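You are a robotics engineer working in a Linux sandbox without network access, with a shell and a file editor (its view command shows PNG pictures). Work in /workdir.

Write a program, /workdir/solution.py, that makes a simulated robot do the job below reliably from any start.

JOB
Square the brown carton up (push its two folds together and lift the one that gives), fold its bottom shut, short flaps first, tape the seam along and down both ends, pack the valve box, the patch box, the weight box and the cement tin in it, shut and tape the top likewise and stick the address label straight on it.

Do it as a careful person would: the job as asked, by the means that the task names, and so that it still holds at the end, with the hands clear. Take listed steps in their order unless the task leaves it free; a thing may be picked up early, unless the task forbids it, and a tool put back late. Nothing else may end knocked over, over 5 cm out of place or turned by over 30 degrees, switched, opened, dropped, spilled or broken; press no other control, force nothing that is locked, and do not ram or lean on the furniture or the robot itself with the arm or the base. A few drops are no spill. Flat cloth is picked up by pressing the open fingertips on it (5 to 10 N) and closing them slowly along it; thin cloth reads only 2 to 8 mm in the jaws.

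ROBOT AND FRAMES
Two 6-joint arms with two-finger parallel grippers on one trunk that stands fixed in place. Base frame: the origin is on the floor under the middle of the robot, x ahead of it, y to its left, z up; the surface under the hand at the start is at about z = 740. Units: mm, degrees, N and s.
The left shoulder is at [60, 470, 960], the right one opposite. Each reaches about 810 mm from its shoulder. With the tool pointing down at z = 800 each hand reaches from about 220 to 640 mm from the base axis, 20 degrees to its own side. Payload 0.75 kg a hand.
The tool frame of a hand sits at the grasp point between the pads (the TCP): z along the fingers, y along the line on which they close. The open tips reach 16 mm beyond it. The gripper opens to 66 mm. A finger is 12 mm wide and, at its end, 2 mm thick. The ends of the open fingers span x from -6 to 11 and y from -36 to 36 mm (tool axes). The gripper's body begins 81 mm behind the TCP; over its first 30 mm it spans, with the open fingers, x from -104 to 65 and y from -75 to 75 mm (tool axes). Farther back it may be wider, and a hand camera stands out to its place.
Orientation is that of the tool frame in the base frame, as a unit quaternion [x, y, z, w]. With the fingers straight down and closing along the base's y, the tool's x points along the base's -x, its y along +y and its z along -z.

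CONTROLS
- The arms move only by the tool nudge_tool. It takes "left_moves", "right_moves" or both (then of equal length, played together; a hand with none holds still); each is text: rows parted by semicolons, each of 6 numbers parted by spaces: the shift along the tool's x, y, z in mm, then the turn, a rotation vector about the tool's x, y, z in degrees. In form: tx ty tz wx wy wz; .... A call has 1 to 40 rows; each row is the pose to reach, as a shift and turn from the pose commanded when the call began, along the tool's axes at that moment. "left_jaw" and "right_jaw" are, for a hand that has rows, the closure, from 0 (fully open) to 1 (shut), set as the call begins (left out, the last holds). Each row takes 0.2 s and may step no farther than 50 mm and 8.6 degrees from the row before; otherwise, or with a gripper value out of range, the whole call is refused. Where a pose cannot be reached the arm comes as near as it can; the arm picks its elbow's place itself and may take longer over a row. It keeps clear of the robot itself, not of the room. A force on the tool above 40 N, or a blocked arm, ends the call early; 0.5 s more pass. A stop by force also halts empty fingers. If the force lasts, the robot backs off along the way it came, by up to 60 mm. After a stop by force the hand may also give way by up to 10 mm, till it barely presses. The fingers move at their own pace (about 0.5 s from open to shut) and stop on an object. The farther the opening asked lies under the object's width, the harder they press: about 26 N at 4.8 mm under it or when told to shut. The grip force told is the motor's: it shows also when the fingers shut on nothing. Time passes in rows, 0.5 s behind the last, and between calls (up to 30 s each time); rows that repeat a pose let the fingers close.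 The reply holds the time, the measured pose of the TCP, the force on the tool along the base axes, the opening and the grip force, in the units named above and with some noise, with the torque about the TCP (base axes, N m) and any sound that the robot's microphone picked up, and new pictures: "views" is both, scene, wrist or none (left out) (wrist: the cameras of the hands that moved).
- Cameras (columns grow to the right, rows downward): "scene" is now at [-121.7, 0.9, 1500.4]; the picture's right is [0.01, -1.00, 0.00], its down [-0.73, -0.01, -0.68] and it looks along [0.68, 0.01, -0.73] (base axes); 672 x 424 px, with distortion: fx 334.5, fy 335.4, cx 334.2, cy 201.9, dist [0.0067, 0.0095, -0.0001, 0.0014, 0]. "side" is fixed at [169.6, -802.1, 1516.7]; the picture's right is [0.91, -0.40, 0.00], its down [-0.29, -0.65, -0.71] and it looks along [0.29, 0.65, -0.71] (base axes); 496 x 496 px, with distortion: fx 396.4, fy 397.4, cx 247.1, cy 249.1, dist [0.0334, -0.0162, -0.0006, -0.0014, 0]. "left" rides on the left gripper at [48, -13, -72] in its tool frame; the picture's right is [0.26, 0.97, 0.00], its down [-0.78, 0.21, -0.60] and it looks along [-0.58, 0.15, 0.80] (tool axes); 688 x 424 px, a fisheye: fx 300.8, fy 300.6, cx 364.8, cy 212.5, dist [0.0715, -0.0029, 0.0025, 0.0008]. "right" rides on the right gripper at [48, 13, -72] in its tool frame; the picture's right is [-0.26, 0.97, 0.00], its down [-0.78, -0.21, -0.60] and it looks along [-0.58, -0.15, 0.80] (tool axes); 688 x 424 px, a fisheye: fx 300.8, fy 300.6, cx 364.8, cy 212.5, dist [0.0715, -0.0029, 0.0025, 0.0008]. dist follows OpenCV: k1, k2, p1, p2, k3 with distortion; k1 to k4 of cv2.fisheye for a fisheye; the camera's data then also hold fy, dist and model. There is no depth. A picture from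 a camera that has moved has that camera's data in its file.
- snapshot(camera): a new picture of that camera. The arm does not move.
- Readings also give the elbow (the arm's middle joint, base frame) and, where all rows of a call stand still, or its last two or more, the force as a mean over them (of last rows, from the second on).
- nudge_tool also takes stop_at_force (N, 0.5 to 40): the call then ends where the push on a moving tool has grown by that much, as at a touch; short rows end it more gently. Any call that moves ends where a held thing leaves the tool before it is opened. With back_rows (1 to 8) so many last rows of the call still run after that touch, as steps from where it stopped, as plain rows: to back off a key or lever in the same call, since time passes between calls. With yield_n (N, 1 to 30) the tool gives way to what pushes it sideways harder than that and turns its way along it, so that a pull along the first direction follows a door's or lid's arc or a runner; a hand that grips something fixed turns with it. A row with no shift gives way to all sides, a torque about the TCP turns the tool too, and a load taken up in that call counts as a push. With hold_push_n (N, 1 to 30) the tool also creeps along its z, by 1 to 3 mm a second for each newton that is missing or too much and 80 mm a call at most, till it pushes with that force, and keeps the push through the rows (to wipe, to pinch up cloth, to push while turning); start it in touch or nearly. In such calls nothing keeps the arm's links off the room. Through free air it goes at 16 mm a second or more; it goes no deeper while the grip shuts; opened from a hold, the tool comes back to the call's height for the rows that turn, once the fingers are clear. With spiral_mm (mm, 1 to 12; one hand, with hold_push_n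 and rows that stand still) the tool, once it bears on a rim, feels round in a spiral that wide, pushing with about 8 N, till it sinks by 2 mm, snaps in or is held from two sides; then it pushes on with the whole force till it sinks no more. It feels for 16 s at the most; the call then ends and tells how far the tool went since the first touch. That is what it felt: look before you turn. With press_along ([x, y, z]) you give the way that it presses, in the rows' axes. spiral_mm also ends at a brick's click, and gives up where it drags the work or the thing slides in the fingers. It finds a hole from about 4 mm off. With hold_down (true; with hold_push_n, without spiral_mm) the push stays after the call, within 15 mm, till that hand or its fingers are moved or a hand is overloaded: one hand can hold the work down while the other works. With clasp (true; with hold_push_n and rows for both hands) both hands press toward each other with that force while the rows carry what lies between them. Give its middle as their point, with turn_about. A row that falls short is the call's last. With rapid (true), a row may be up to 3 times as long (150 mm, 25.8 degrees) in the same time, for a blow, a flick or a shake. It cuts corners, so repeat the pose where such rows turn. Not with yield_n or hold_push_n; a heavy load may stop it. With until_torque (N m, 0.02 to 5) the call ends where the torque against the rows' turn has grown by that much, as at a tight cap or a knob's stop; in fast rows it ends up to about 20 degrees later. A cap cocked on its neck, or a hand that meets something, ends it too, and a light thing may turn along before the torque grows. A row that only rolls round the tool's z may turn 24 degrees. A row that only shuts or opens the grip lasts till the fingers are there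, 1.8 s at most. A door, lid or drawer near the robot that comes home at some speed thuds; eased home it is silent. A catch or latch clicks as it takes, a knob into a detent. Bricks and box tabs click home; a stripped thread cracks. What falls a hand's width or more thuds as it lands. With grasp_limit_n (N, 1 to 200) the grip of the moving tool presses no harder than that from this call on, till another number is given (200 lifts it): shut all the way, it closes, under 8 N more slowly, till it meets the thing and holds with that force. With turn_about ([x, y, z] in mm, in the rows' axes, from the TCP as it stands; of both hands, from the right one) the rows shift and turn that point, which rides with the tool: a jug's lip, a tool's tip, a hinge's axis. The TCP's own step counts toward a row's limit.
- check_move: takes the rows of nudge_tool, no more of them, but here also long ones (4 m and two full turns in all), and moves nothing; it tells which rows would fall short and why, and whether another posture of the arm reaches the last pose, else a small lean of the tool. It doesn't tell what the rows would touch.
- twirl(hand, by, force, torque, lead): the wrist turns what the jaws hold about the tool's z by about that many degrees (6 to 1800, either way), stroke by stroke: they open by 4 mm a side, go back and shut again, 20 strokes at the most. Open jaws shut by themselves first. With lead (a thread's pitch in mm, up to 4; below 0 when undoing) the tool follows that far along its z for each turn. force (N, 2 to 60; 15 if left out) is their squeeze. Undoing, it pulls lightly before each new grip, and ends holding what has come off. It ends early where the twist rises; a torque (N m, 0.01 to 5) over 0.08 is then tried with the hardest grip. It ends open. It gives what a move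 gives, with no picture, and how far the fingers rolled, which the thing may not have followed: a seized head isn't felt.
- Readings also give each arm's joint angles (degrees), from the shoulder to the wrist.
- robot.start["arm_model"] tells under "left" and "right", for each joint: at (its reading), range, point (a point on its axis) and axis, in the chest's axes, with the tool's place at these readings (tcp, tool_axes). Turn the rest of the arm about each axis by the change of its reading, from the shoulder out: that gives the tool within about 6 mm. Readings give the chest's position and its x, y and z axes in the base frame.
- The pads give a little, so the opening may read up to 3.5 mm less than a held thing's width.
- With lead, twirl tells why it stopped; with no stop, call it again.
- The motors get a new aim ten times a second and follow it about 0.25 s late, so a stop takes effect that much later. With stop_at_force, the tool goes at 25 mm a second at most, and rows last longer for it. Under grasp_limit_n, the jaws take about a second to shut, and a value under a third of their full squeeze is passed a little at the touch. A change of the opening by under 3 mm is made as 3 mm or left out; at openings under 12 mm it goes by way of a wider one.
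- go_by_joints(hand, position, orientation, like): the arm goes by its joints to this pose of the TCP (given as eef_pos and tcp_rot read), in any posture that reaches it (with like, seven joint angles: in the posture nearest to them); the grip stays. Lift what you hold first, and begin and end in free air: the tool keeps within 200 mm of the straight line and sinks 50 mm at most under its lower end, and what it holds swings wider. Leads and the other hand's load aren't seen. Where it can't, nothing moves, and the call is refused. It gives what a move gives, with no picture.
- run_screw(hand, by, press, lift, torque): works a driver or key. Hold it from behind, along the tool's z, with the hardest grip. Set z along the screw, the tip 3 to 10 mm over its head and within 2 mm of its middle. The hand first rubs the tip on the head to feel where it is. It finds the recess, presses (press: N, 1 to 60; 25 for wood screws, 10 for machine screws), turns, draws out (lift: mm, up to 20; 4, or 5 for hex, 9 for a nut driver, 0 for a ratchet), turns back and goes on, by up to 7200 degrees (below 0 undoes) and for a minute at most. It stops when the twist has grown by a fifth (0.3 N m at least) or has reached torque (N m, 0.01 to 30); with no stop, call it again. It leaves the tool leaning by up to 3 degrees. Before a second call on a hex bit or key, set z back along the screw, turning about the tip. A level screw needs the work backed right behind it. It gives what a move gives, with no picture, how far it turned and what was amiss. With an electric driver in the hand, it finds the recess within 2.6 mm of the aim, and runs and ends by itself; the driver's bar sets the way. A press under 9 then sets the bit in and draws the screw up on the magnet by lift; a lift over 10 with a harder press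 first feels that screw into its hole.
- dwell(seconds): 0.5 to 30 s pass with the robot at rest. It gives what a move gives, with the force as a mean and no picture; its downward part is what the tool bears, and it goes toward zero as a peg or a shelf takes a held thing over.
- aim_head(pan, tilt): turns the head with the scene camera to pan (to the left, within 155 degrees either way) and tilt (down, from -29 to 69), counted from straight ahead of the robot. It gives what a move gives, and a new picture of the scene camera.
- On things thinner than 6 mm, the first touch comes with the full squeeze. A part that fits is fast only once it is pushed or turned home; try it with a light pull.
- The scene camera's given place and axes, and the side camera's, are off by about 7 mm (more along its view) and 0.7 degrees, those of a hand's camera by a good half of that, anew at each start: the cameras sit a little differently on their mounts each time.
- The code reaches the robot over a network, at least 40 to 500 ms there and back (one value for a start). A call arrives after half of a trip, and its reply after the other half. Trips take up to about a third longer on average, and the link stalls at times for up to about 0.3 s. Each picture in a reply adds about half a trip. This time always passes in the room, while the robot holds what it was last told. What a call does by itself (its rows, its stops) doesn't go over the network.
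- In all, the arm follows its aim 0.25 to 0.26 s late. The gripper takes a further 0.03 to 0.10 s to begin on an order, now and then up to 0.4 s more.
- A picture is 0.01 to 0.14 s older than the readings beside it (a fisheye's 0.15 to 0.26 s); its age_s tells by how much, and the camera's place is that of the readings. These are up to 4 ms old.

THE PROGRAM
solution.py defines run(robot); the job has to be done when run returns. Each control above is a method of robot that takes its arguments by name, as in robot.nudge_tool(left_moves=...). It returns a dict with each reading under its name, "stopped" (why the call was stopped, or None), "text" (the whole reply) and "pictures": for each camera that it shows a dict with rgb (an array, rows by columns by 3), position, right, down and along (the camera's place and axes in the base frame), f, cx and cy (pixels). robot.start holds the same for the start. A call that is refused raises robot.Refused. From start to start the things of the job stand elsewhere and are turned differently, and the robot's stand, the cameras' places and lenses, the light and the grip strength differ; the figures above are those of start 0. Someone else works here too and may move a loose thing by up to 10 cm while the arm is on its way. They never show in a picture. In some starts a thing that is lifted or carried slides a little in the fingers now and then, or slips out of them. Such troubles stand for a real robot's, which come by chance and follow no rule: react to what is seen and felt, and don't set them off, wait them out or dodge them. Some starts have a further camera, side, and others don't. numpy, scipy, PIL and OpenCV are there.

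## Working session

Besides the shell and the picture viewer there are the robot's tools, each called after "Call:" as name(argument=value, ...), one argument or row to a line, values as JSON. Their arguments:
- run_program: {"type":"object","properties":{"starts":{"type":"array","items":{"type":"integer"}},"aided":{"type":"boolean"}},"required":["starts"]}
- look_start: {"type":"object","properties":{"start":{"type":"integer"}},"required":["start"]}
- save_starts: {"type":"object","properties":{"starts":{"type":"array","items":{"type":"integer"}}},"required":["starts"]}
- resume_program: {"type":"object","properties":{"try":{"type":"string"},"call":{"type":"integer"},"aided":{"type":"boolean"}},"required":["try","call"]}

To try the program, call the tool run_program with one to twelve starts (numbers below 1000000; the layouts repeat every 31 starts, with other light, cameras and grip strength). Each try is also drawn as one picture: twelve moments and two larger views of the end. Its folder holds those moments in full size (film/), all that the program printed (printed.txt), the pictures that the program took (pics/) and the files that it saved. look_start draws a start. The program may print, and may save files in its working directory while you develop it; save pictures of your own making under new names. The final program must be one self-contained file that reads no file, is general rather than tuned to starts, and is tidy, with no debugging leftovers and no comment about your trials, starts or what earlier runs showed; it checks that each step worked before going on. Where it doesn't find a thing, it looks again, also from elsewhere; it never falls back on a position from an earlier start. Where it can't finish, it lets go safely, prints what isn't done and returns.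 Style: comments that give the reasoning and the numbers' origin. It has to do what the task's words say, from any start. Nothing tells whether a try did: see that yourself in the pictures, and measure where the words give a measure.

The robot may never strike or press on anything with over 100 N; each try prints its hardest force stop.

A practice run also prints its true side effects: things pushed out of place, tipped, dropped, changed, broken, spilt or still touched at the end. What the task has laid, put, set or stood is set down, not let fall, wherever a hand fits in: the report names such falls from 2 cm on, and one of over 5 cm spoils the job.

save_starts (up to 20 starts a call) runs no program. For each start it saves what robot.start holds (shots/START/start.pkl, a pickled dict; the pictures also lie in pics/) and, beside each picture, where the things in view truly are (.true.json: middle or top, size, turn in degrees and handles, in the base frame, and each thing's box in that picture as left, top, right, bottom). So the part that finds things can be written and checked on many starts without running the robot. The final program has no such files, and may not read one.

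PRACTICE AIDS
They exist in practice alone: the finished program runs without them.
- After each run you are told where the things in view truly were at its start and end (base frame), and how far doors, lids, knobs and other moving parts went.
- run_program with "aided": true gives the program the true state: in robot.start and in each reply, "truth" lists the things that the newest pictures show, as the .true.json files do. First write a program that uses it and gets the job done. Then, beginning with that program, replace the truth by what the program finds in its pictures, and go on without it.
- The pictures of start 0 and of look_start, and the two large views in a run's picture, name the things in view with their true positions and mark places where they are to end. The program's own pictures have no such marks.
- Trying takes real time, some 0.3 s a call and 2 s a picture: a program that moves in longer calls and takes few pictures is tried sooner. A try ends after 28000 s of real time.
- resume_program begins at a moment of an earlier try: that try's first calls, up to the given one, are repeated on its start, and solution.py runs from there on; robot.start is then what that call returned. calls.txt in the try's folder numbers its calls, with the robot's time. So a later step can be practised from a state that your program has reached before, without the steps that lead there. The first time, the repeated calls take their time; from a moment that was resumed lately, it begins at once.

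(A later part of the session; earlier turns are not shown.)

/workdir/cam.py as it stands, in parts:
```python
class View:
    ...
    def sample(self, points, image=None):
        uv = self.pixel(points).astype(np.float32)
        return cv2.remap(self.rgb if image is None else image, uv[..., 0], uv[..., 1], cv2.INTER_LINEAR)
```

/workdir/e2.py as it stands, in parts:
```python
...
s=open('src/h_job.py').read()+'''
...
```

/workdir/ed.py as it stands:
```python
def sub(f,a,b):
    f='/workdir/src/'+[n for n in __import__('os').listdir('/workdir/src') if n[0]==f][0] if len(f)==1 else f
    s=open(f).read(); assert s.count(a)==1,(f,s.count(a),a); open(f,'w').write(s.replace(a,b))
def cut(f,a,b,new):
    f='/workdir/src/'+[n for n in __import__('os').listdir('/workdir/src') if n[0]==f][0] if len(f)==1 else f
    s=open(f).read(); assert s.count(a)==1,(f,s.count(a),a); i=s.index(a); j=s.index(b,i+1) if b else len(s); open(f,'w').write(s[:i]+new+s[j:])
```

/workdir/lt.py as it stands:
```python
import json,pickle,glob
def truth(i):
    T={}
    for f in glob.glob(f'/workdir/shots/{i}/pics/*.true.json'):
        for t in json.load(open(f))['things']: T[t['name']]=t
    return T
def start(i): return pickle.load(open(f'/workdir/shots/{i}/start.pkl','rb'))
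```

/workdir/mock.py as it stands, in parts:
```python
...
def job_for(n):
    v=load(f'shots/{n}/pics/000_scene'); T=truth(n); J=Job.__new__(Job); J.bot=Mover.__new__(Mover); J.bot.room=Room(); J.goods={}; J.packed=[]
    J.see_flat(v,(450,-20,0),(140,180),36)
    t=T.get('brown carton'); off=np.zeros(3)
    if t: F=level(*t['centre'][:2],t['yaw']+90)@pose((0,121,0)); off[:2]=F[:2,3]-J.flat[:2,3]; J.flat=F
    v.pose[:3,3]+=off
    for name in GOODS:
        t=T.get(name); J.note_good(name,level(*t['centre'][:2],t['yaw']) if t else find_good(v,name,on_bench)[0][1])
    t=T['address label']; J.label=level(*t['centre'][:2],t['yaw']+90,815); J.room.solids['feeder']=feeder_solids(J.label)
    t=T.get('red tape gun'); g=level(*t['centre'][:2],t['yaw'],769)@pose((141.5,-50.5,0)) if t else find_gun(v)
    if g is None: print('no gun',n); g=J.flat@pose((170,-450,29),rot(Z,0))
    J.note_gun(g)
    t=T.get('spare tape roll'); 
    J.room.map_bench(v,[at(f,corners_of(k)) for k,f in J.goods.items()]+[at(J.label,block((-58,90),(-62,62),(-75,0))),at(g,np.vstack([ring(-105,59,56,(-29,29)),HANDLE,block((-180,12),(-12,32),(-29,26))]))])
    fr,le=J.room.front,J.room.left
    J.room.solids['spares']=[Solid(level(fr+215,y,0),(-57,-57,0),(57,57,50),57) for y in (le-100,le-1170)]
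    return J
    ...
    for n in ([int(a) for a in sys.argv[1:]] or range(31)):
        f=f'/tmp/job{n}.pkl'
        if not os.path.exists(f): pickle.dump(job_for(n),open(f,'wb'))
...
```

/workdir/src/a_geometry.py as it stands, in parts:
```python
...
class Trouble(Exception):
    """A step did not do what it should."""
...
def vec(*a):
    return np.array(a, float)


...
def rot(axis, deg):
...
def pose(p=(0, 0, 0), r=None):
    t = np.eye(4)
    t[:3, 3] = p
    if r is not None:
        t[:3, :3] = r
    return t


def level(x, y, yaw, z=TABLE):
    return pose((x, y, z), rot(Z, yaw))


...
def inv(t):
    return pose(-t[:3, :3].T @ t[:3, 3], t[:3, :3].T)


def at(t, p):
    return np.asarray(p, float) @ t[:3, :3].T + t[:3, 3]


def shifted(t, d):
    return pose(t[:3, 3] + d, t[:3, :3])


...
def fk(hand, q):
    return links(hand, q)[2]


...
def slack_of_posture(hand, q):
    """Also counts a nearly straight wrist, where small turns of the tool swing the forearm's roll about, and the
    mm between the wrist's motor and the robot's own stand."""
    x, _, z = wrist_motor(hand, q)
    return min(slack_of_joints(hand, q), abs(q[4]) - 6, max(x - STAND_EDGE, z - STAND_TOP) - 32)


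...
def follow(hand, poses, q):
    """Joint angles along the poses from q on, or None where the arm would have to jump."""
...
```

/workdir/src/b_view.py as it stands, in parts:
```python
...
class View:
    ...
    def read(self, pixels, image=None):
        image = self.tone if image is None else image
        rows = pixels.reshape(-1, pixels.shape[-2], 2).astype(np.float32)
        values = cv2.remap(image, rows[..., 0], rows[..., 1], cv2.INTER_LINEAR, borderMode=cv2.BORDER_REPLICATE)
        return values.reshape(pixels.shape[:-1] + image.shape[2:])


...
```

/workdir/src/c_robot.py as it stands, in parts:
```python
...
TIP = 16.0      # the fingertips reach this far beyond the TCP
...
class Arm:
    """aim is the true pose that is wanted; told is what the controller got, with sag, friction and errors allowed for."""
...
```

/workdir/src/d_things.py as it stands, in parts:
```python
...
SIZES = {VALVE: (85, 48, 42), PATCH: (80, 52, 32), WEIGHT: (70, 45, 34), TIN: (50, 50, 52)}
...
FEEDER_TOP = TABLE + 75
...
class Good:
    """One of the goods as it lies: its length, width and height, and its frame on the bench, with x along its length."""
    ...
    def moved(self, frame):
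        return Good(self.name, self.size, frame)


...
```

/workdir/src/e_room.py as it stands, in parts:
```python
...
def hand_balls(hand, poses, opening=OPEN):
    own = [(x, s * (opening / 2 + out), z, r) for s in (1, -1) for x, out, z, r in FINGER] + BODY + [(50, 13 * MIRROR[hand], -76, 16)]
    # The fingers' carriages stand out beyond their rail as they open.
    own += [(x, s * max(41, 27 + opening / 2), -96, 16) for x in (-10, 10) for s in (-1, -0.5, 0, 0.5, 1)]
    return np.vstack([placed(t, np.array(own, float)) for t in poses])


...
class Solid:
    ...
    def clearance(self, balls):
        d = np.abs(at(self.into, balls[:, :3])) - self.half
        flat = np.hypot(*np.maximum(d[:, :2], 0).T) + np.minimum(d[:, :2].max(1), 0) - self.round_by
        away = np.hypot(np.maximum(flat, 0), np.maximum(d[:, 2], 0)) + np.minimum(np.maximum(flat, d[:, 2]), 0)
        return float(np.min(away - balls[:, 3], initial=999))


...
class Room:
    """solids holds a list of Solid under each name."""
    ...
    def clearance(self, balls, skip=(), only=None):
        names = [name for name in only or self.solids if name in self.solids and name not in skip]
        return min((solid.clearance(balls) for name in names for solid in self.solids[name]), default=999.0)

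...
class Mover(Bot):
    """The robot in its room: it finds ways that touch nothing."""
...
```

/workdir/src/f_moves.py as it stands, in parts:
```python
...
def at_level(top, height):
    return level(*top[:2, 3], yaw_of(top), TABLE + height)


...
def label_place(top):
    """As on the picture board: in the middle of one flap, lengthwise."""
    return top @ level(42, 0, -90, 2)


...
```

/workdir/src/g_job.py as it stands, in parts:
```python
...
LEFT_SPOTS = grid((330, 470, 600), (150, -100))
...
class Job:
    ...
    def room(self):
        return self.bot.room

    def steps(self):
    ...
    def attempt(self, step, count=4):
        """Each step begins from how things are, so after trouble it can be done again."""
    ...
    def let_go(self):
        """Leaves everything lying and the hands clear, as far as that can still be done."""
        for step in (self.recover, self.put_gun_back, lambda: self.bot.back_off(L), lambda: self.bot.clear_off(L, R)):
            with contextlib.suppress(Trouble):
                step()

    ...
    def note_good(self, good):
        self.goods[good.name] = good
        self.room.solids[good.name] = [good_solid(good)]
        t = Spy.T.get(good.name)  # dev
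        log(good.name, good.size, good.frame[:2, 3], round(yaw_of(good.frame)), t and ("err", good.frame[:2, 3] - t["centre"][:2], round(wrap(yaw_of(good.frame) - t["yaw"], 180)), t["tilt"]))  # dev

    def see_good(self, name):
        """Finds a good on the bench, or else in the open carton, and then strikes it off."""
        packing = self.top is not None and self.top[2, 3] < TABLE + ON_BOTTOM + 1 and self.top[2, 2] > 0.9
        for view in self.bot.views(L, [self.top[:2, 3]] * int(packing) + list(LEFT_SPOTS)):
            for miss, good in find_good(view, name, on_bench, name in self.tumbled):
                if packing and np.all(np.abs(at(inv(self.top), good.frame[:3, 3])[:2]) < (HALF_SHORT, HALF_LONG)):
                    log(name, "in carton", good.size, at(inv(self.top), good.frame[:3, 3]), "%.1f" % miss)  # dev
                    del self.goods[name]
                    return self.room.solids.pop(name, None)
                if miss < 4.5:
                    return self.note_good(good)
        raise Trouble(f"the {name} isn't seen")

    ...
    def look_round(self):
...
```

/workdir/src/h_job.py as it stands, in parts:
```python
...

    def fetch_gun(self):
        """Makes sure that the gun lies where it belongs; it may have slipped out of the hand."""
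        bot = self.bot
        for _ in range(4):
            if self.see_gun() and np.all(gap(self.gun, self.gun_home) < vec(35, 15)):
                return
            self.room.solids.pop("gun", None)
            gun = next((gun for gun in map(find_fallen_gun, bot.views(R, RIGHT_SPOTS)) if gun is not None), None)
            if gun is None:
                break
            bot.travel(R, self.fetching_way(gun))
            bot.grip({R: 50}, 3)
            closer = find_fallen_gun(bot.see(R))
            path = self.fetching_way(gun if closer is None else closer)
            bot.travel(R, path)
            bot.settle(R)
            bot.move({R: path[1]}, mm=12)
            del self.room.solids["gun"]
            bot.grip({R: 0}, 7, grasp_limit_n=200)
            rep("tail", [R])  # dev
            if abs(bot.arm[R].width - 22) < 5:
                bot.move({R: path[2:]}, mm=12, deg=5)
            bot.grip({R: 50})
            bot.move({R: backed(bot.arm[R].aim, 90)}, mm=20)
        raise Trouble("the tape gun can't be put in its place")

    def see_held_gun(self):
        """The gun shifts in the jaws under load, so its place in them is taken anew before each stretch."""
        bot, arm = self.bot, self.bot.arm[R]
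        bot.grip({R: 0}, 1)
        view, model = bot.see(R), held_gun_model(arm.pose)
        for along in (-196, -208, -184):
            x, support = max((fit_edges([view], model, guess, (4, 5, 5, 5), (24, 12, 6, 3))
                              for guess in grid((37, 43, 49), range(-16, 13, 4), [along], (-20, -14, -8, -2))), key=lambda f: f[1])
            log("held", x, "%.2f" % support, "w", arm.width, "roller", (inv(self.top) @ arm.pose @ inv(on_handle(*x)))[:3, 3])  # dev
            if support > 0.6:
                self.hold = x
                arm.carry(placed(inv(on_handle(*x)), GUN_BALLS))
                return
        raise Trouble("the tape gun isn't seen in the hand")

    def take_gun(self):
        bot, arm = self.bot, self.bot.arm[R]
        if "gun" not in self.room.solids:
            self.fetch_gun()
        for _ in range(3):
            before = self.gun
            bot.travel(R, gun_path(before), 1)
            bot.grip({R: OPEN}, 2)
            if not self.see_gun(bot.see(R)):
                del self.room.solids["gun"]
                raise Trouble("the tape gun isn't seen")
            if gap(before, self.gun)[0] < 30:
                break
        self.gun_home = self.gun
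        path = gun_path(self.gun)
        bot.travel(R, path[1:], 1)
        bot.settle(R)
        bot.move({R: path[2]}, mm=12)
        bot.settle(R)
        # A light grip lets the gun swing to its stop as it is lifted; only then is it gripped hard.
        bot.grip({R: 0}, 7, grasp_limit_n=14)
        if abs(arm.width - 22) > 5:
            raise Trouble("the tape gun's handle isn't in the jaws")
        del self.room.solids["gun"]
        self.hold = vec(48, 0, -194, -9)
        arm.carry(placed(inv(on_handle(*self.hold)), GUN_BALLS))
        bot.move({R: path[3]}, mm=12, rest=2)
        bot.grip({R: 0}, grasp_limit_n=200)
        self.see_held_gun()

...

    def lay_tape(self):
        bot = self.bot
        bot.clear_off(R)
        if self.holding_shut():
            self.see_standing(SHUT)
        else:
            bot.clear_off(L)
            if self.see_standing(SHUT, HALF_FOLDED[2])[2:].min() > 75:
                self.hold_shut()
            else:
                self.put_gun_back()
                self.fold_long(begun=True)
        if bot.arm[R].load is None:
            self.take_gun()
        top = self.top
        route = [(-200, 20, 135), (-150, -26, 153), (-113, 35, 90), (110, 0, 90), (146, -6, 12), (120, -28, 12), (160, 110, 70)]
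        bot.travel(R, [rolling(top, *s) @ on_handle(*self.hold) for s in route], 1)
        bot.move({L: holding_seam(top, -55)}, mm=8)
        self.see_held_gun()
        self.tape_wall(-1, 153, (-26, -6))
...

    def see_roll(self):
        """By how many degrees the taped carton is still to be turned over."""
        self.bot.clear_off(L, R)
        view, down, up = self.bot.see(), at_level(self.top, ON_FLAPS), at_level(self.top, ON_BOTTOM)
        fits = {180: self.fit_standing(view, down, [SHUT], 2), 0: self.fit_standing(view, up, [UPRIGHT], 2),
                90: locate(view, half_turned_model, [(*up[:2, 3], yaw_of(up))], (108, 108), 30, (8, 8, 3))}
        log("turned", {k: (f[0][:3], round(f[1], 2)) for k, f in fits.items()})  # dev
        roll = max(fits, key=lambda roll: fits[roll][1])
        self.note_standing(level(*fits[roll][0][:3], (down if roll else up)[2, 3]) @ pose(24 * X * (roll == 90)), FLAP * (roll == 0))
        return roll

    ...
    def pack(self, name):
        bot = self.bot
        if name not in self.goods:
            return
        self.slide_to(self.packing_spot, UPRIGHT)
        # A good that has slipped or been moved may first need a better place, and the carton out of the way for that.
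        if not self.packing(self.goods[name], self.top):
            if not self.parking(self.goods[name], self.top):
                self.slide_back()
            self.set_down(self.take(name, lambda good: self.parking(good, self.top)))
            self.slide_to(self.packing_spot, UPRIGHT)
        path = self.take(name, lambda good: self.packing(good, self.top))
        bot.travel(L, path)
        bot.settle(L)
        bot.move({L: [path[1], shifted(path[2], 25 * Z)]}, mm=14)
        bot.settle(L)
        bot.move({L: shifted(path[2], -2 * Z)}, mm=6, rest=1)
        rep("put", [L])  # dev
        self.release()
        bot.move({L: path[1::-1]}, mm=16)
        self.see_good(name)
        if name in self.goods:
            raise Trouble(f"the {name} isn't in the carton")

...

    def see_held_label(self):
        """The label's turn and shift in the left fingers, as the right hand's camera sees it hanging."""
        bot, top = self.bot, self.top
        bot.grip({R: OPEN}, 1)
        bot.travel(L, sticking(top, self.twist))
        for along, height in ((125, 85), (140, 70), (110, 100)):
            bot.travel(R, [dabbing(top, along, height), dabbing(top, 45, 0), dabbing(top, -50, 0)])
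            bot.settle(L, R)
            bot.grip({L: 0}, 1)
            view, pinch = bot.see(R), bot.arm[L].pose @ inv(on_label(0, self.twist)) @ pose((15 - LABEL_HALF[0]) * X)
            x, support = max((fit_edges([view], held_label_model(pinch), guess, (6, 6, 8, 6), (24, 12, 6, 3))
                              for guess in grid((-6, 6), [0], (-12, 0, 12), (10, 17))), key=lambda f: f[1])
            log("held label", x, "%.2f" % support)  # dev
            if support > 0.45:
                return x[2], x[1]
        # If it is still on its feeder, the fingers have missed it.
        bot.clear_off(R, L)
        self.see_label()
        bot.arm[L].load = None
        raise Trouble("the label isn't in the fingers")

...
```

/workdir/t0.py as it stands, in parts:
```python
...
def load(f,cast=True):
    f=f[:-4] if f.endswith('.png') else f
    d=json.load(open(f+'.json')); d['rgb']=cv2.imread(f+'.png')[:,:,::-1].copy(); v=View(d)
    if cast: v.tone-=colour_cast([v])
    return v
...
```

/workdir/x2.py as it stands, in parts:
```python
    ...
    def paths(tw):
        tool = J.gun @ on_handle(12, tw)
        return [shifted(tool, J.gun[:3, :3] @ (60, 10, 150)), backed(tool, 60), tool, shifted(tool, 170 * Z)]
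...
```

```bash
cd /workdir && python3 - <<'E'
from ed import *
sub('g','[self.top[:2, 3]] * int(packing) + list(LEFT_SPOTS)','[self.top[:2, 3], *LEFT_SPOTS] if packing else LEFT_SPOTS')
E
cat > dry.py <<'E'
# whole job, kinematics only, with stubbed eyes: python3 dry.py [faults=N] layouts...
exec(open('t0.py').read())
import traceback,random
class Spy: T={}; n=0
def log(*a): pass
def carton_words(): return ''
def rep(*a): pass
def kt(*a): pass
real=dict(locate=locate,fit_edges=fit_edges,find_good=find_good,find_gun=find_gun,find_label=find_label,find_fallen_gun=find_fallen_gun,tape_marks=tape_marks)
def caller(*names): return next((f.name for f in traceback.extract_stack()[::-1] if f.name in names),None)
class Fake(Mover):
    def __init__(s,v,faults):
        s.arm={h:Arm(h) for h in(L,R)}; s.room=Room(); s.v=v; s.heard=[]; s.errors=0; s.n=0; s.faults=faults; s.reply={}; s.worst=(99,)
        for h,a in s.arm.items(): a.q=vec(10,-15,95,0,45,0); a.pose=a.aim=a.told=a.read=fk(h,a.q); a.force=np.zeros(3); a.width=66
    def survey(s): pass
    def see(s,camera='scene'): return s.v
    def jump(s,h,q): a=s.arm[h]; a.q=q; a.pose=a.aim=a.told=fk(h,q)
    def send(s,paths,*x,**k):
        for h,p in paths.items():
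            a=s.arm[h]; qs=follow(h,p,a.q)
            if qs:
                m=min(min(slack_of_posture(h,q) for q in qs),s.room.clearance(hand_balls(h,p,a.jaw),only=('stand',))+3)
                s.worst=min(s.worst,(round(m),h,[f.name for f in traceback.extract_stack() if f.filename=='src'][1:3])); a.next=qs[-1]
        Mover.send(s,paths,*x,**k)
    def call(s,control,**k):
        s.n+=1
        for h,a in s.arm.items():
            a.q=getattr(a,'next',a.q) if h+'_moves' in k else a.q; a.pose=a.aim
            if caller('hold_shut','lay_tape','fold_long') and h==L and J.top is not None and -60<at(inv(J.top)@a.aim,TIP*Z)[2]<0 and a.aim[2,2]<-.4:
                a.pose=shifted(a.aim,-at(inv(J.top)@a.aim,TIP*Z)[2]*Z)
            if h+'_jaw' in k: a.width=a.jaw or {'take':45,'take_gun':22,'fetch_gun':22,'see_held_gun':22}.get(caller('take','take_gun','fetch_gun','see_held_gun'),3)
        if s.n in s.faults:
            for a in s.arm.values():
                if random.random()<.6 and a.load is not None and a.load_width>5: a.load=None; W['fallen']=a.hand==R
            raise Trouble('injected')
Arm.lag=lambda s,way: random.uniform(0,30)
def dry(n,nf):
    global J,W
    globals().update(real); W={}
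    v=load(f'shots/{n}/pics/000_scene'); J=Job.__new__(Job); M=Mover; globals()['Mover']=lambda r:Fake(v,set(random.sample(range(5,520),nf))); J.__init__(None); globals()['Mover']=M
    old=pickle.load(open(f'/tmp/job{n}.pkl','rb'))
    def look():
        J.flat,J.label,J.gun,J.room.solids,J.room.front,J.room.left=old.flat,old.label,old.gun,old.room.solids,old.room.front,old.room.left
        for k,f in old.goods.items(): J.note_good(Good(k,SIZES[k],f))
        def loc(view,model,guesses,*a):
            g=np.array(guesses[-2 if len(guesses)==4 and len(guesses[0])==4 else 0],float); sup=.6
            if caller('see_roll') and len(g)==8 and g[4]==0 and W.get('up'): sup=.8
            return g,sup+(.1 if caller('fit_standing') and caller('stands') and W.get('stood') else 0)
        def good(view,name,*a):
            g=J.goods[name]; return [(1,g.moved(at_level(J.top,0)) if W.get(name) else g)]
        def gun(view): return None if W.get('fallen') else J.gun_home if J.gun_home is not None else J.gun
        def fallen(view): W['fallen']=False; return level(400,-650,30,769)@pose(r=rot(X,180))@pose((141.5,-50.5,0))
        globals().update(locate=loc,fit_edges=lambda v,m,x,*a:(np.array((49,-1,-195,-10) if caller('see_held_gun') else (0,0,0,12) if caller('see_held_label') else x,float),.8),find_good=good,find_gun=gun,find_fallen_gun=fallen,
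            find_label=lambda v,h,*a:old.label if h==FEEDER_TOP else label_place(J.top),tape_marks=lambda v,t,s:np.ones(len(s)))
    def after(name,f):
        m=getattr(J,name); setattr(J,name,lambda *a,**k:(f(*a,**k) if name=='release' else None,m(*a,**k),f(*a,**k) if name!='release' else None)[1])
    after('tip_up',lambda:W.update(stood=1)); after('clasp',lambda h,*a:W.update(up=W.get('up') or h is turning)); after('release',lambda:W.update({J.carried[0].name:caller('set_down') is None}))
    if nf==0:
        try: J.look_round()
        except Trouble as e: print('(look:',e,')',end=' ')
    J.look_round=look; t=time.time()
    for w,step in J.steps():
        try: J.attempt(step)
        except Trouble as e: print(n,'FAILED',w,e); J.let_go(); break
    print(n,'calls',J.bot.n,'worst',J.bot.worst,'%.0fs'%(time.time()-t))
nf=next((int(a[7:]) for a in sys.argv[1:] if a.startswith('faults=')),0)
if nf:
    _p=print
    def print(*a,**k):
        if not (a[0]=='again:' and str(a[1])=='injected'): _p(*a,**k)
for n in [int(a) for a in sys.argv[1:] if a.isdigit()]: dry(n,nf)
E
ls /tmp/job*.pkl | wc -l; python3 dry.py 0 13 2>&1 | tail -20 | cut -c1-250
```

```text
31
(look: the label isn't seen on its feeder ) again: no free way for the right arm [('finish_taping', 2239), ('put_gun_back', 2148), ('travel', 1182)]
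again: no free way for the right arm [('finish_taping', 2239), ('put_gun_back', 2148), ('travel', 1182)]
again: no free way for the right arm [('finish_taping', 2239), ('put_gun_back', 2148), ('travel', 1182)]
again: no free way for the right arm [('finish_taping', 2239), ('put_gun_back', 2148), ('travel', 1182)]
0 FAILED put the gun back and check the bottom's tape no free way for the right arm
0 calls 183 worst (15, 'left', ['square_up', 'pry_open']) 6s
(look: the label isn't seen on its feeder ) 13 calls 388 worst (2, 'left', ['fold_long', 'move']) 8s
```

```bash
cd /workdir; wc -l src/*; cat src/h_job.py
```

```text
   234 src/a_geometry.py
   289 src/b_view.py
   297 src/c_robot.py
   189 src/d_things.py
   215 src/e_room.py
   262 src/f_moves.py
   563 src/g_job.py
   402 src/h_job.py
  2451 total

    # ------------------------------------------------------------ taping

    def see_gun(self, *views):
        """Looks for the gun lying as it should: in the given pictures, and then in the head's and the right hand's."""
        gun = next((gun for gun in map(find_gun, itertools.chain(views, self.bot.views(R, RIGHT_SPOTS[:2]))) if gun is not None), None)
        if gun is not None:
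            self.note_gun(gun)
        return gun is not None

    def fetching_way(self, gun):
        """Straight to its place if there are reach and room for that, and else part of the way."""
        def margin(path):
            return min(ease(R, path), self.room.clearance(hand_balls(R, path, 50), skip=("gun",)))

        self.note_gun(gun)
        hands = list(itertools.product((0, 20, -20), (1, -1)))
        whole = max((fetching(gun, self.gun_home, along, *hand, extra) for along in (-270, -252, -234) for hand in hands for extra in (0, 360)),
                    key=lambda path: min(8, margin(path)))
        return whole if margin(whole) > 2 else max((pulling(gun, self.gun_home, *hand) for hand in hands), key=margin)

    def fetch_gun(self):
        """Makes sure that the gun lies where it belongs; it may have slipped out of the hand."""
        bot = self.bot
        for _ in range(4):
            if self.see_gun() and np.all(gap(self.gun, self.gun_home) < vec(35, 15)):
                return
            self.room.solids.pop("gun", None)
            gun = next((gun for gun in map(find_fallen_gun, bot.views(R, RIGHT_SPOTS)) if gun is not None), None)
            if gun is None:
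                break
            bot.travel(R, self.fetching_way(gun))
            bot.grip({R: 50}, 3)
            closer = find_fallen_gun(bot.see(R))
            path = self.fetching_way(gun if closer is None else closer)
            bot.travel(R, path)
            bot.settle(R)
            bot.move({R: path[1]}, mm=12)
            del self.room.solids["gun"]
            bot.grip({R: 0}, 7, grasp_limit_n=200)
            rep("tail", [R])  # dev
            if abs(bot.arm[R].width - 22) < 5:
                bot.move({R: path[2:]}, mm=12, deg=5)
            bot.grip({R: 50})
            bot.move({R: backed(bot.arm[R].aim, 90)}, mm=20)
        raise Trouble("the tape gun can't be put in its place")

    def see_held_gun(self):
        """The gun shifts in the jaws under load, so its place in them is taken anew before each stretch."""
        bot, arm = self.bot, self.bot.arm[R]
        bot.grip({R: 0}, 1)
        view, model = bot.see(R), held_gun_model(arm.pose)
        for along in (-196, -208, -184):
            x, support = max((fit_edges([view], model, guess, (4, 5, 5, 5), (24, 12, 6, 3))
                              for guess in grid((37, 43, 49), range(-16, 13, 4), [along], (-20, -14, -8, -2))), key=lambda f: f[1])
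            log("held", x, "%.2f" % support, "w", arm.width, "roller", (inv(self.top) @ arm.pose @ inv(on_handle(*x)))[:3, 3])  # dev
            if support > 0.6:
                self.hold = x
                arm.carry(placed(inv(on_handle(*x)), GUN_BALLS))
                return
        raise Trouble("the tape gun isn't seen in the hand")

    def take_gun(self):
        bot, arm = self.bot, self.bot.arm[R]
        if "gun" not in self.room.solids:
            self.fetch_gun()
        for _ in range(3):
            before = self.gun
            bot.travel(R, gun_path(before), 1)
            bot.grip({R: OPEN}, 2)
            if not self.see_gun(bot.see(R)):
                del self.room.solids["gun"]
                raise Trouble("the tape gun isn't seen")
            if gap(before, self.gun)[0] < 30:
                break
        self.gun_home = self.gun
        path = gun_path(self.gun)
        bot.travel(R, path[1:], 1)
        bot.settle(R)
        bot.move({R: path[2]}, mm=12)
        bot.settle(R)
        # A light grip lets the gun swing to its stop as it is lifted; only then is it gripped hard.
        bot.grip({R: 0}, 7, grasp_limit_n=14)
        if abs(arm.width - 22) > 5:
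            raise Trouble("the tape gun's handle isn't in the jaws")
        del self.room.solids["gun"]
        self.hold = vec(48, 0, -194, -9)
        arm.carry(placed(inv(on_handle(*self.hold)), GUN_BALLS))
        bot.move({R: path[3]}, mm=12, rest=2)
        bot.grip({R: 0}, grasp_limit_n=200)
        self.see_held_gun()

    def put_gun_back(self):
        bot, arm = self.bot, self.bot.arm[R]
        if arm.load is not None:
            with contextlib.suppress(Trouble):
                self.see_held_gun()
            path = laying_down(self.gun_home, self.hold)
            bot.travel(R, [shifted(path[0], 50 * Z)] + path, 1)
            bot.settle(R)
            bot.move({R: path}, mm=8, rest=1)
            rep("laid", [R])  # dev
            arm.load = None
            bot.grip({R: OPEN})
            bot.move({R: backed(path[-1], 90)}, mm=20)
        if self.gun_home is not None:
            self.fetch_gun()

    def roll(self, *stations, mm=8):
        """Takes the roller through stations (along, height, pitch). Tells whether tape was heard coming off."""
        self.bot.heard.clear()
        self.bot.move({R: [rolling(self.top, *s) @ on_handle(*self.hold) for s in stations]}, mm=mm, deg=4)
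        arm = self.bot.arm[R]  # dev
        log(vec(*stations[-1]), "lag", self.top[:3, :3].T @ (arm.pose - arm.aim)[:3, 3], arm.width, *self.bot.heard)  # dev
        return "rip" in self.bot.heard

    def press_roller(self, first, step, most):
        """Presses harder step by step till the tape is heard to take, which needs 3 to 5 N. Returns how many steps."""
        for count in range(most):
            if self.roll(first + count * step, mm=4) or self.bot.arm[R].lag(self.top[:3, :3] @ (0, *step[:2])) > 10:
                break
        return count

    def hover(self, *stations):
        self.roll(*stations, mm=16)
        self.bot.settle(R)
        self.see_held_gun()

    def tape_wall(self, end, pitch, heights):
        """The tape takes in stretches of 20 mm, each where the roller presses. The gun points nearly square at the
        wall, as it would twist in the jaws otherwise; the left hand pushes back against it."""
        self.hover((end * 146, heights[0], pitch))
        self.bot.shift({L: 8 * end * self.top[:3, 1]})
        along, step = end * 135, vec(-2.5 * end, 0, 0)
        for height in heights:
            along += step[0] * (self.press_roller(vec(along, height, pitch), step, 9) - 1)

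    def lay_tape(self):
        bot = self.bot
        bot.clear_off(R)
        if self.holding_shut():
            self.see_standing(SHUT)
        else:
            bot.clear_off(L)
            if self.see_standing(SHUT, HALF_FOLDED[2])[2:].min() > 75:
                self.hold_shut()
            else:
                self.put_gun_back()
                self.fold_long(begun=True)
        if bot.arm[R].load is None:
            self.take_gun()
        top = self.top
        route = [(-200, 20, 135), (-150, -26, 153), (-113, 35, 90), (110, 0, 90), (146, -6, 12), (120, -28, 12), (160, 110, 70)]
        bot.travel(R, [rolling(top, *s) @ on_handle(*self.hold) for s in route], 1)
        bot.move({L: holding_seam(top, -55)}, mm=8)
        self.see_held_gun()
        self.tape_wall(-1, 153, (-26, -6))
        self.hover((-150, 5, 150), (-140, 38, 115), (-113, 35, 90))
        height = 14 - 2 * self.press_roller(vec(-113, 14, 90), vec(0, -2, 0), 12) - 4
        self.roll((-113, height, 90), (-35, height, 90))
        # The roller holds the flaps while the left hand changes over.
        bot.shift({L: 110 * Z}, mm=15)
        bot.grip({L: 0}, 1)
        bot.travel(L, [holding_aside(top, 50), holding_aside(top, -40)])
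        bot.move({L: holding_aside(top, -40)}, mm=8)
        self.roll((110, height, 90))
        self.roll((120, 30, 85), (146, 20, 55), mm=12)
        self.tape_wall(1, 12, (-6, -26))
        kt("taped")  # dev
        # Drawn away from the carton, the tape parts at the blade.
        self.roll((146, -24, 22), (158, 0, 50), (160, 110, 70), mm=12)
        bot.shift({L: 100 * Z}, mm=15)
        bot.clear_off(L)

    def tape_is_whole(self):
        """The head sees the top and the near end; the right hand looks at the far end, and at the top once more."""
        bot = self.bot
        bot.clear_off(L, R)
        self.see_standing(SHUT, HALF_FOLDED[2])
        top, along_top, down_ends = self.top, grid([0], np.linspace(-110, 110, 12), [2]), grid([0], (125, -125), (-12, -31))
        eyes = [at(top, (aside_by, -250, 190)) for aside_by in (0, -50, -100, -150)]
        views = filter(None, [bot.see(), bot.look_from(R, eyes, at(top, -100 * Y))])
        marks = np.array([tape_marks(view, top, np.vstack([along_top, down_ends])) for view in views])
        log("tape", (100 * marks).round())  # dev
        return marks.max(0)[:12].min() > 0.04 and marks.max(0)[12:].min() > 0.2

    def finish_taping(self):
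        """A gap in the tape gets a second strip over it."""
        for strips in range(3):
            self.put_gun_back()
            if self.tape_is_whole():
                return
            print("tape has a gap")  # dev
            if strips < 2:
                self.lay_tape()
        raise Trouble("the tape has a gap")

    # ------------------------------------------------------------ moving the carton

    def clasp(self, hands, steps, opening):
        """Takes the carton between the hands and through some steps. hands(*step, mm off the walls) gives their poses."""
        bot, way = self.bot, steps[0][0][:3, 1]

        def poses(some, out):
            return {hand: [hands(*step, out)[hand] for step in some] for hand in (L, R)}

        bot.grip({L: 0, R: opening}, 1)
        for hand, beside in poses(steps, 18).items():
            bot.travel(hand, [shifted(beside[0], 70 * Z)] + beside + poses(steps[-1:], -10)[hand])
        bot.move(poses(steps[:1], 18), mm=20)
        bot.settle(L, R)
        # 13 mm of give between the two arms clasps with about 10 N. With the joints' friction on top of it,
        # much more would read as a force stop; so the clasp is also eased for the last step.
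        for out in range(-3, -22, -2):
            bot.move(poses(steps[:1], out), mm=6, rest=1)
            give = sum(arm.lag(MIRROR[hand] * way) for hand, arm in bot.arm.items())
            log("give", out, round(give, 1), *[arm.force for arm in bot.arm.values()])  # dev
            if give > 8:
                break
        else:
            raise Trouble("the carton isn't between the hands")
        out -= (13 - give) / 2
        held = poses(steps[:-1], out)
        bot.move({hand: held[hand] + poses(steps[-1:], out + 1.5)[hand] for hand in (L, R)}, mm=10, deg=5, rest=1)
        kt("carried"); rep()  # dev
        bot.move({hand: beside + [shifted(beside[0], 70 * Z)] for hand, beside in poses(steps[-1:], 18).items()}, mm=10)

    def slide_to(self, spot, flaps):
        """Slides the standing carton over the bench."""
        height = self.top[2, 3] - TABLE
        goal = at_level(spot, height)
        for slides in range(5):
            self.bot.clear_off(L, R)
            self.see_standing(flaps, doubt=1)
            far, turn = gap(self.top, goal)
            if far < 14 + 5 * slides and turn < 4 + slides:
                return
            route = [self.top, goal]
            # The tips can't hold the full carton sideways; so it is first turned the way that it is to go.
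            if far > 50:
                way = (goal - self.top)[:3, 3]
                heading = np.clip(wrap(math.degrees(math.atan2(-way[0], way[1])), 180), 8, 40)
                route[1:1] = [level(*frame[:2, 3], heading, frame[2, 3]) for frame in route]
            self.clasp(shoving, [(at_level(frame, height - 24),) for frame in chain(route, 40, 10)], OPEN)
            self.note_standing(goal, FLAP * cos(flaps[0]))
        raise Trouble("the carton won't slide to its place")

    def see_roll(self):
        """By how many degrees the taped carton is still to be turned over."""
        self.bot.clear_off(L, R)
        view, down, up = self.bot.see(), at_level(self.top, ON_FLAPS), at_level(self.top, ON_BOTTOM)
        fits = {180: self.fit_standing(view, down, [SHUT], 2), 0: self.fit_standing(view, up, [UPRIGHT], 2),
                90: locate(view, half_turned_model, [(*up[:2, 3], yaw_of(up))], (108, 108), 30, (8, 8, 3))}
        log("turned", {k: (f[0][:3], round(f[1], 2)) for k, f in fits.items()})  # dev
        roll = max(fits, key=lambda roll: fits[roll][1])
        self.note_standing(level(*fits[roll][0][:3], (down if roll else up)[2, 3]) @ pose(24 * X * (roll == 90)), FLAP * (roll == 0))
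        return roll

    def turn_over(self):
        roll = self.see_roll() if self.again else 180
        if roll == 180:
            self.slide_to(self.packing_spot, SHUT)
        if roll:
            # With the tips far apart, only one of them would bear if the hand is a degree askew.
            self.clasp(turning, turning_steps(self.top, roll), 26)
            if self.see_roll():
                raise Trouble("the carton hasn't turned over")

    # ------------------------------------------------------------ packing

    def pack(self, name):
        bot = self.bot
        if name not in self.goods:
            return
        self.slide_to(self.packing_spot, UPRIGHT)
        # A good that has slipped or been moved may first need a better place, and the carton out of the way for that.
        if not self.packing(self.goods[name], self.top):
            if not self.parking(self.goods[name], self.top):
                self.slide_back()
            self.set_down(self.take(name, lambda good: self.parking(good, self.top)))
            self.slide_to(self.packing_spot, UPRIGHT)
        path = self.take(name, lambda good: self.packing(good, self.top))
        bot.travel(L, path)
        bot.settle(L)
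        bot.move({L: [path[1], shifted(path[2], 25 * Z)]}, mm=14)
        bot.settle(L)
        bot.move({L: shifted(path[2], -2 * Z)}, mm=6, rest=1)
        rep("put", [L])  # dev
        self.release()
        bot.move({L: path[1::-1]}, mm=16)
        self.see_good(name)
        if name in self.goods:
            raise Trouble(f"the {name} isn't in the carton")

    def slide_back(self):
        self.slide_to(self.taping_spot, UPRIGHT)

    # ------------------------------------------------------------ the label

    def see_label(self):
        label = find_label(self.bot.see(), FEEDER_TOP, LABEL_WHITE, 0, lambda p: p[0] > 400 and on_bench(p))
        if label is None:
            raise Trouble("the label isn't seen on its feeder")
        log("label", label[:2, 3], round(yaw_of(label), 1))  # dev
        self.label, self.room.solids["feeder"] = label, feeder_solids(label)

    def take_label(self):
        """The fingers come askew by the twist; without it, the wrist would be straight over the carton."""
        bot = self.bot

        def margin(choice):
            path = peeling(self.label, *choice)
            return min(self.room.clearance(hand_balls(L, path[:3], 26), skip=("feeder",)), ease(L, path), ease(L, sticking(self.top, choice[1])))

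        for _ in range(3):
            bot.clear_off(L)
            self.see_label()
            choice = max(itertools.product((20, 30), (-38, -30, -22, 0, 15, 22)), key=margin)
            bot.travel(L, peeling(self.label, *choice))
            bot.grip({L: 26}, 3)
            x, support = fit_edges([bot.see(L)], label_model(FEEDER_TOP), (*self.label[:2, 3], yaw_of(self.label)), (4, 4, 2), (14, 8, 4))
            log("label way", choice, round(margin(choice)), x, "%.2f" % support)  # dev
            if support > 0.3:
                break
        path = peeling(level(*x, FEEDER_TOP) if support > 0.3 else self.label, *choice)
        for tool in path[1:3]:
            bot.move({L: tool}, mm=10)
            bot.settle(L)
        bot.grip({L: 0}, 6, grasp_limit_n=200)
        bot.move({L: path[3:]}, mm=6)
        bot.arm[L].carry(points_as_balls([(0, 0, 60)], 10))
        self.twist = choice[1]

    def see_held_label(self):
        """The label's turn and shift in the left fingers, as the right hand's camera sees it hanging."""
        bot, top = self.bot, self.top
        bot.grip({R: OPEN}, 1)
        bot.travel(L, sticking(top, self.twist))
        for along, height in ((125, 85), (140, 70), (110, 100)):
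            bot.travel(R, [dabbing(top, along, height), dabbing(top, 45, 0), dabbing(top, -50, 0)])
            bot.settle(L, R)
            bot.grip({L: 0}, 1)
            view, pinch = bot.see(R), bot.arm[L].pose @ inv(on_label(0, self.twist)) @ pose((15 - LABEL_HALF[0]) * X)
            x, support = max((fit_edges([view], held_label_model(pinch), guess, (6, 6, 8, 6), (24, 12, 6, 3))
                              for guess in grid((-6, 6), [0], (-12, 0, 12), (10, 17))), key=lambda f: f[1])
            log("held label", x, "%.2f" % support)  # dev
            if support > 0.45:
                return x[2], x[1]
        # If it is still on its feeder, the fingers have missed it.
        bot.clear_off(R, L)
        self.see_label()
        bot.arm[L].load = None
        raise Trouble("the label isn't in the fingers")

    def stick_label(self):
        bot = self.bot
        if self.label is None:
            return
        if bot.arm[L].load is None:
            bot.clear_off(L, R)
            self.see_standing(SHUT)
            self.take_label()
        top = self.top
        turn, across = self.see_held_label()
        path = sticking(top, self.twist - turn, -across)
        bot.grip({R: 46}, 1)
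        bot.move({L: path[0]})
        bot.settle(L)
        self.label = bot.arm[L].load = None
        bot.move({L: path[1:]}, mm=5)
        # The right hand presses the label down, and holds it while the left finger is drawn off the glue.
        # It dabs with about 10 N, as a wipe would drag the carton along.
        dabs = [[dabbing(top, along, height) for height in (12, -6, -6, 12)] for along in range(50, -51, -10)]
        bot.move({R: sum(dabs[:5], []) + dabs[5][:3]}, mm=9)
        bot.move({L: shifted(path[-1], 5 * Z)}, jaws={L: 14}, rest=3)
        bot.move({L: [shifted(path[-1], top[:3, :3] @ d) for d in ((0, 35, 7), (0, 65, 90))]}, mm=8)
        bot.move({R: dabs[5][3:] + sum(dabs[6:], []) + [dabbing(top, -50, 70)]}, mm=9)

    def check_label(self):
        bot = self.bot
        bot.clear_off(L, R)
        self.see_standing(SHUT)
        place = label_place(self.top)
        label = find_label(bot.see(), place[2, 3], LABEL_SHEET, yaw_of(place), lambda p: norm((p - place[:3, 3])[:2]) < 60)
        if label is None:
            raise Trouble("the label isn't seen on the carton")
        log("stuck", (inv(place) @ label)[:2, 3], wrap(yaw_of(label) - yaw_of(place), 180), Spy.T.get("address label"))  # dev
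        if abs(wrap(yaw_of(label) - yaw_of(place), 180)) > 8:
            raise Trouble("the label is askew")


def run(robot):
    job = Job(robot)
    steps = job.steps()
    for k, (_, step) in enumerate(steps):
        try:
            job.attempt(step)
        except Trouble as trouble:
            job.let_go()
            print(f"Stopped, as {trouble}. Not done: {'; '.join(words for words, _ in steps[k:])}.")
            return
    print("Done: the carton is packed, taped and labelled.")
```

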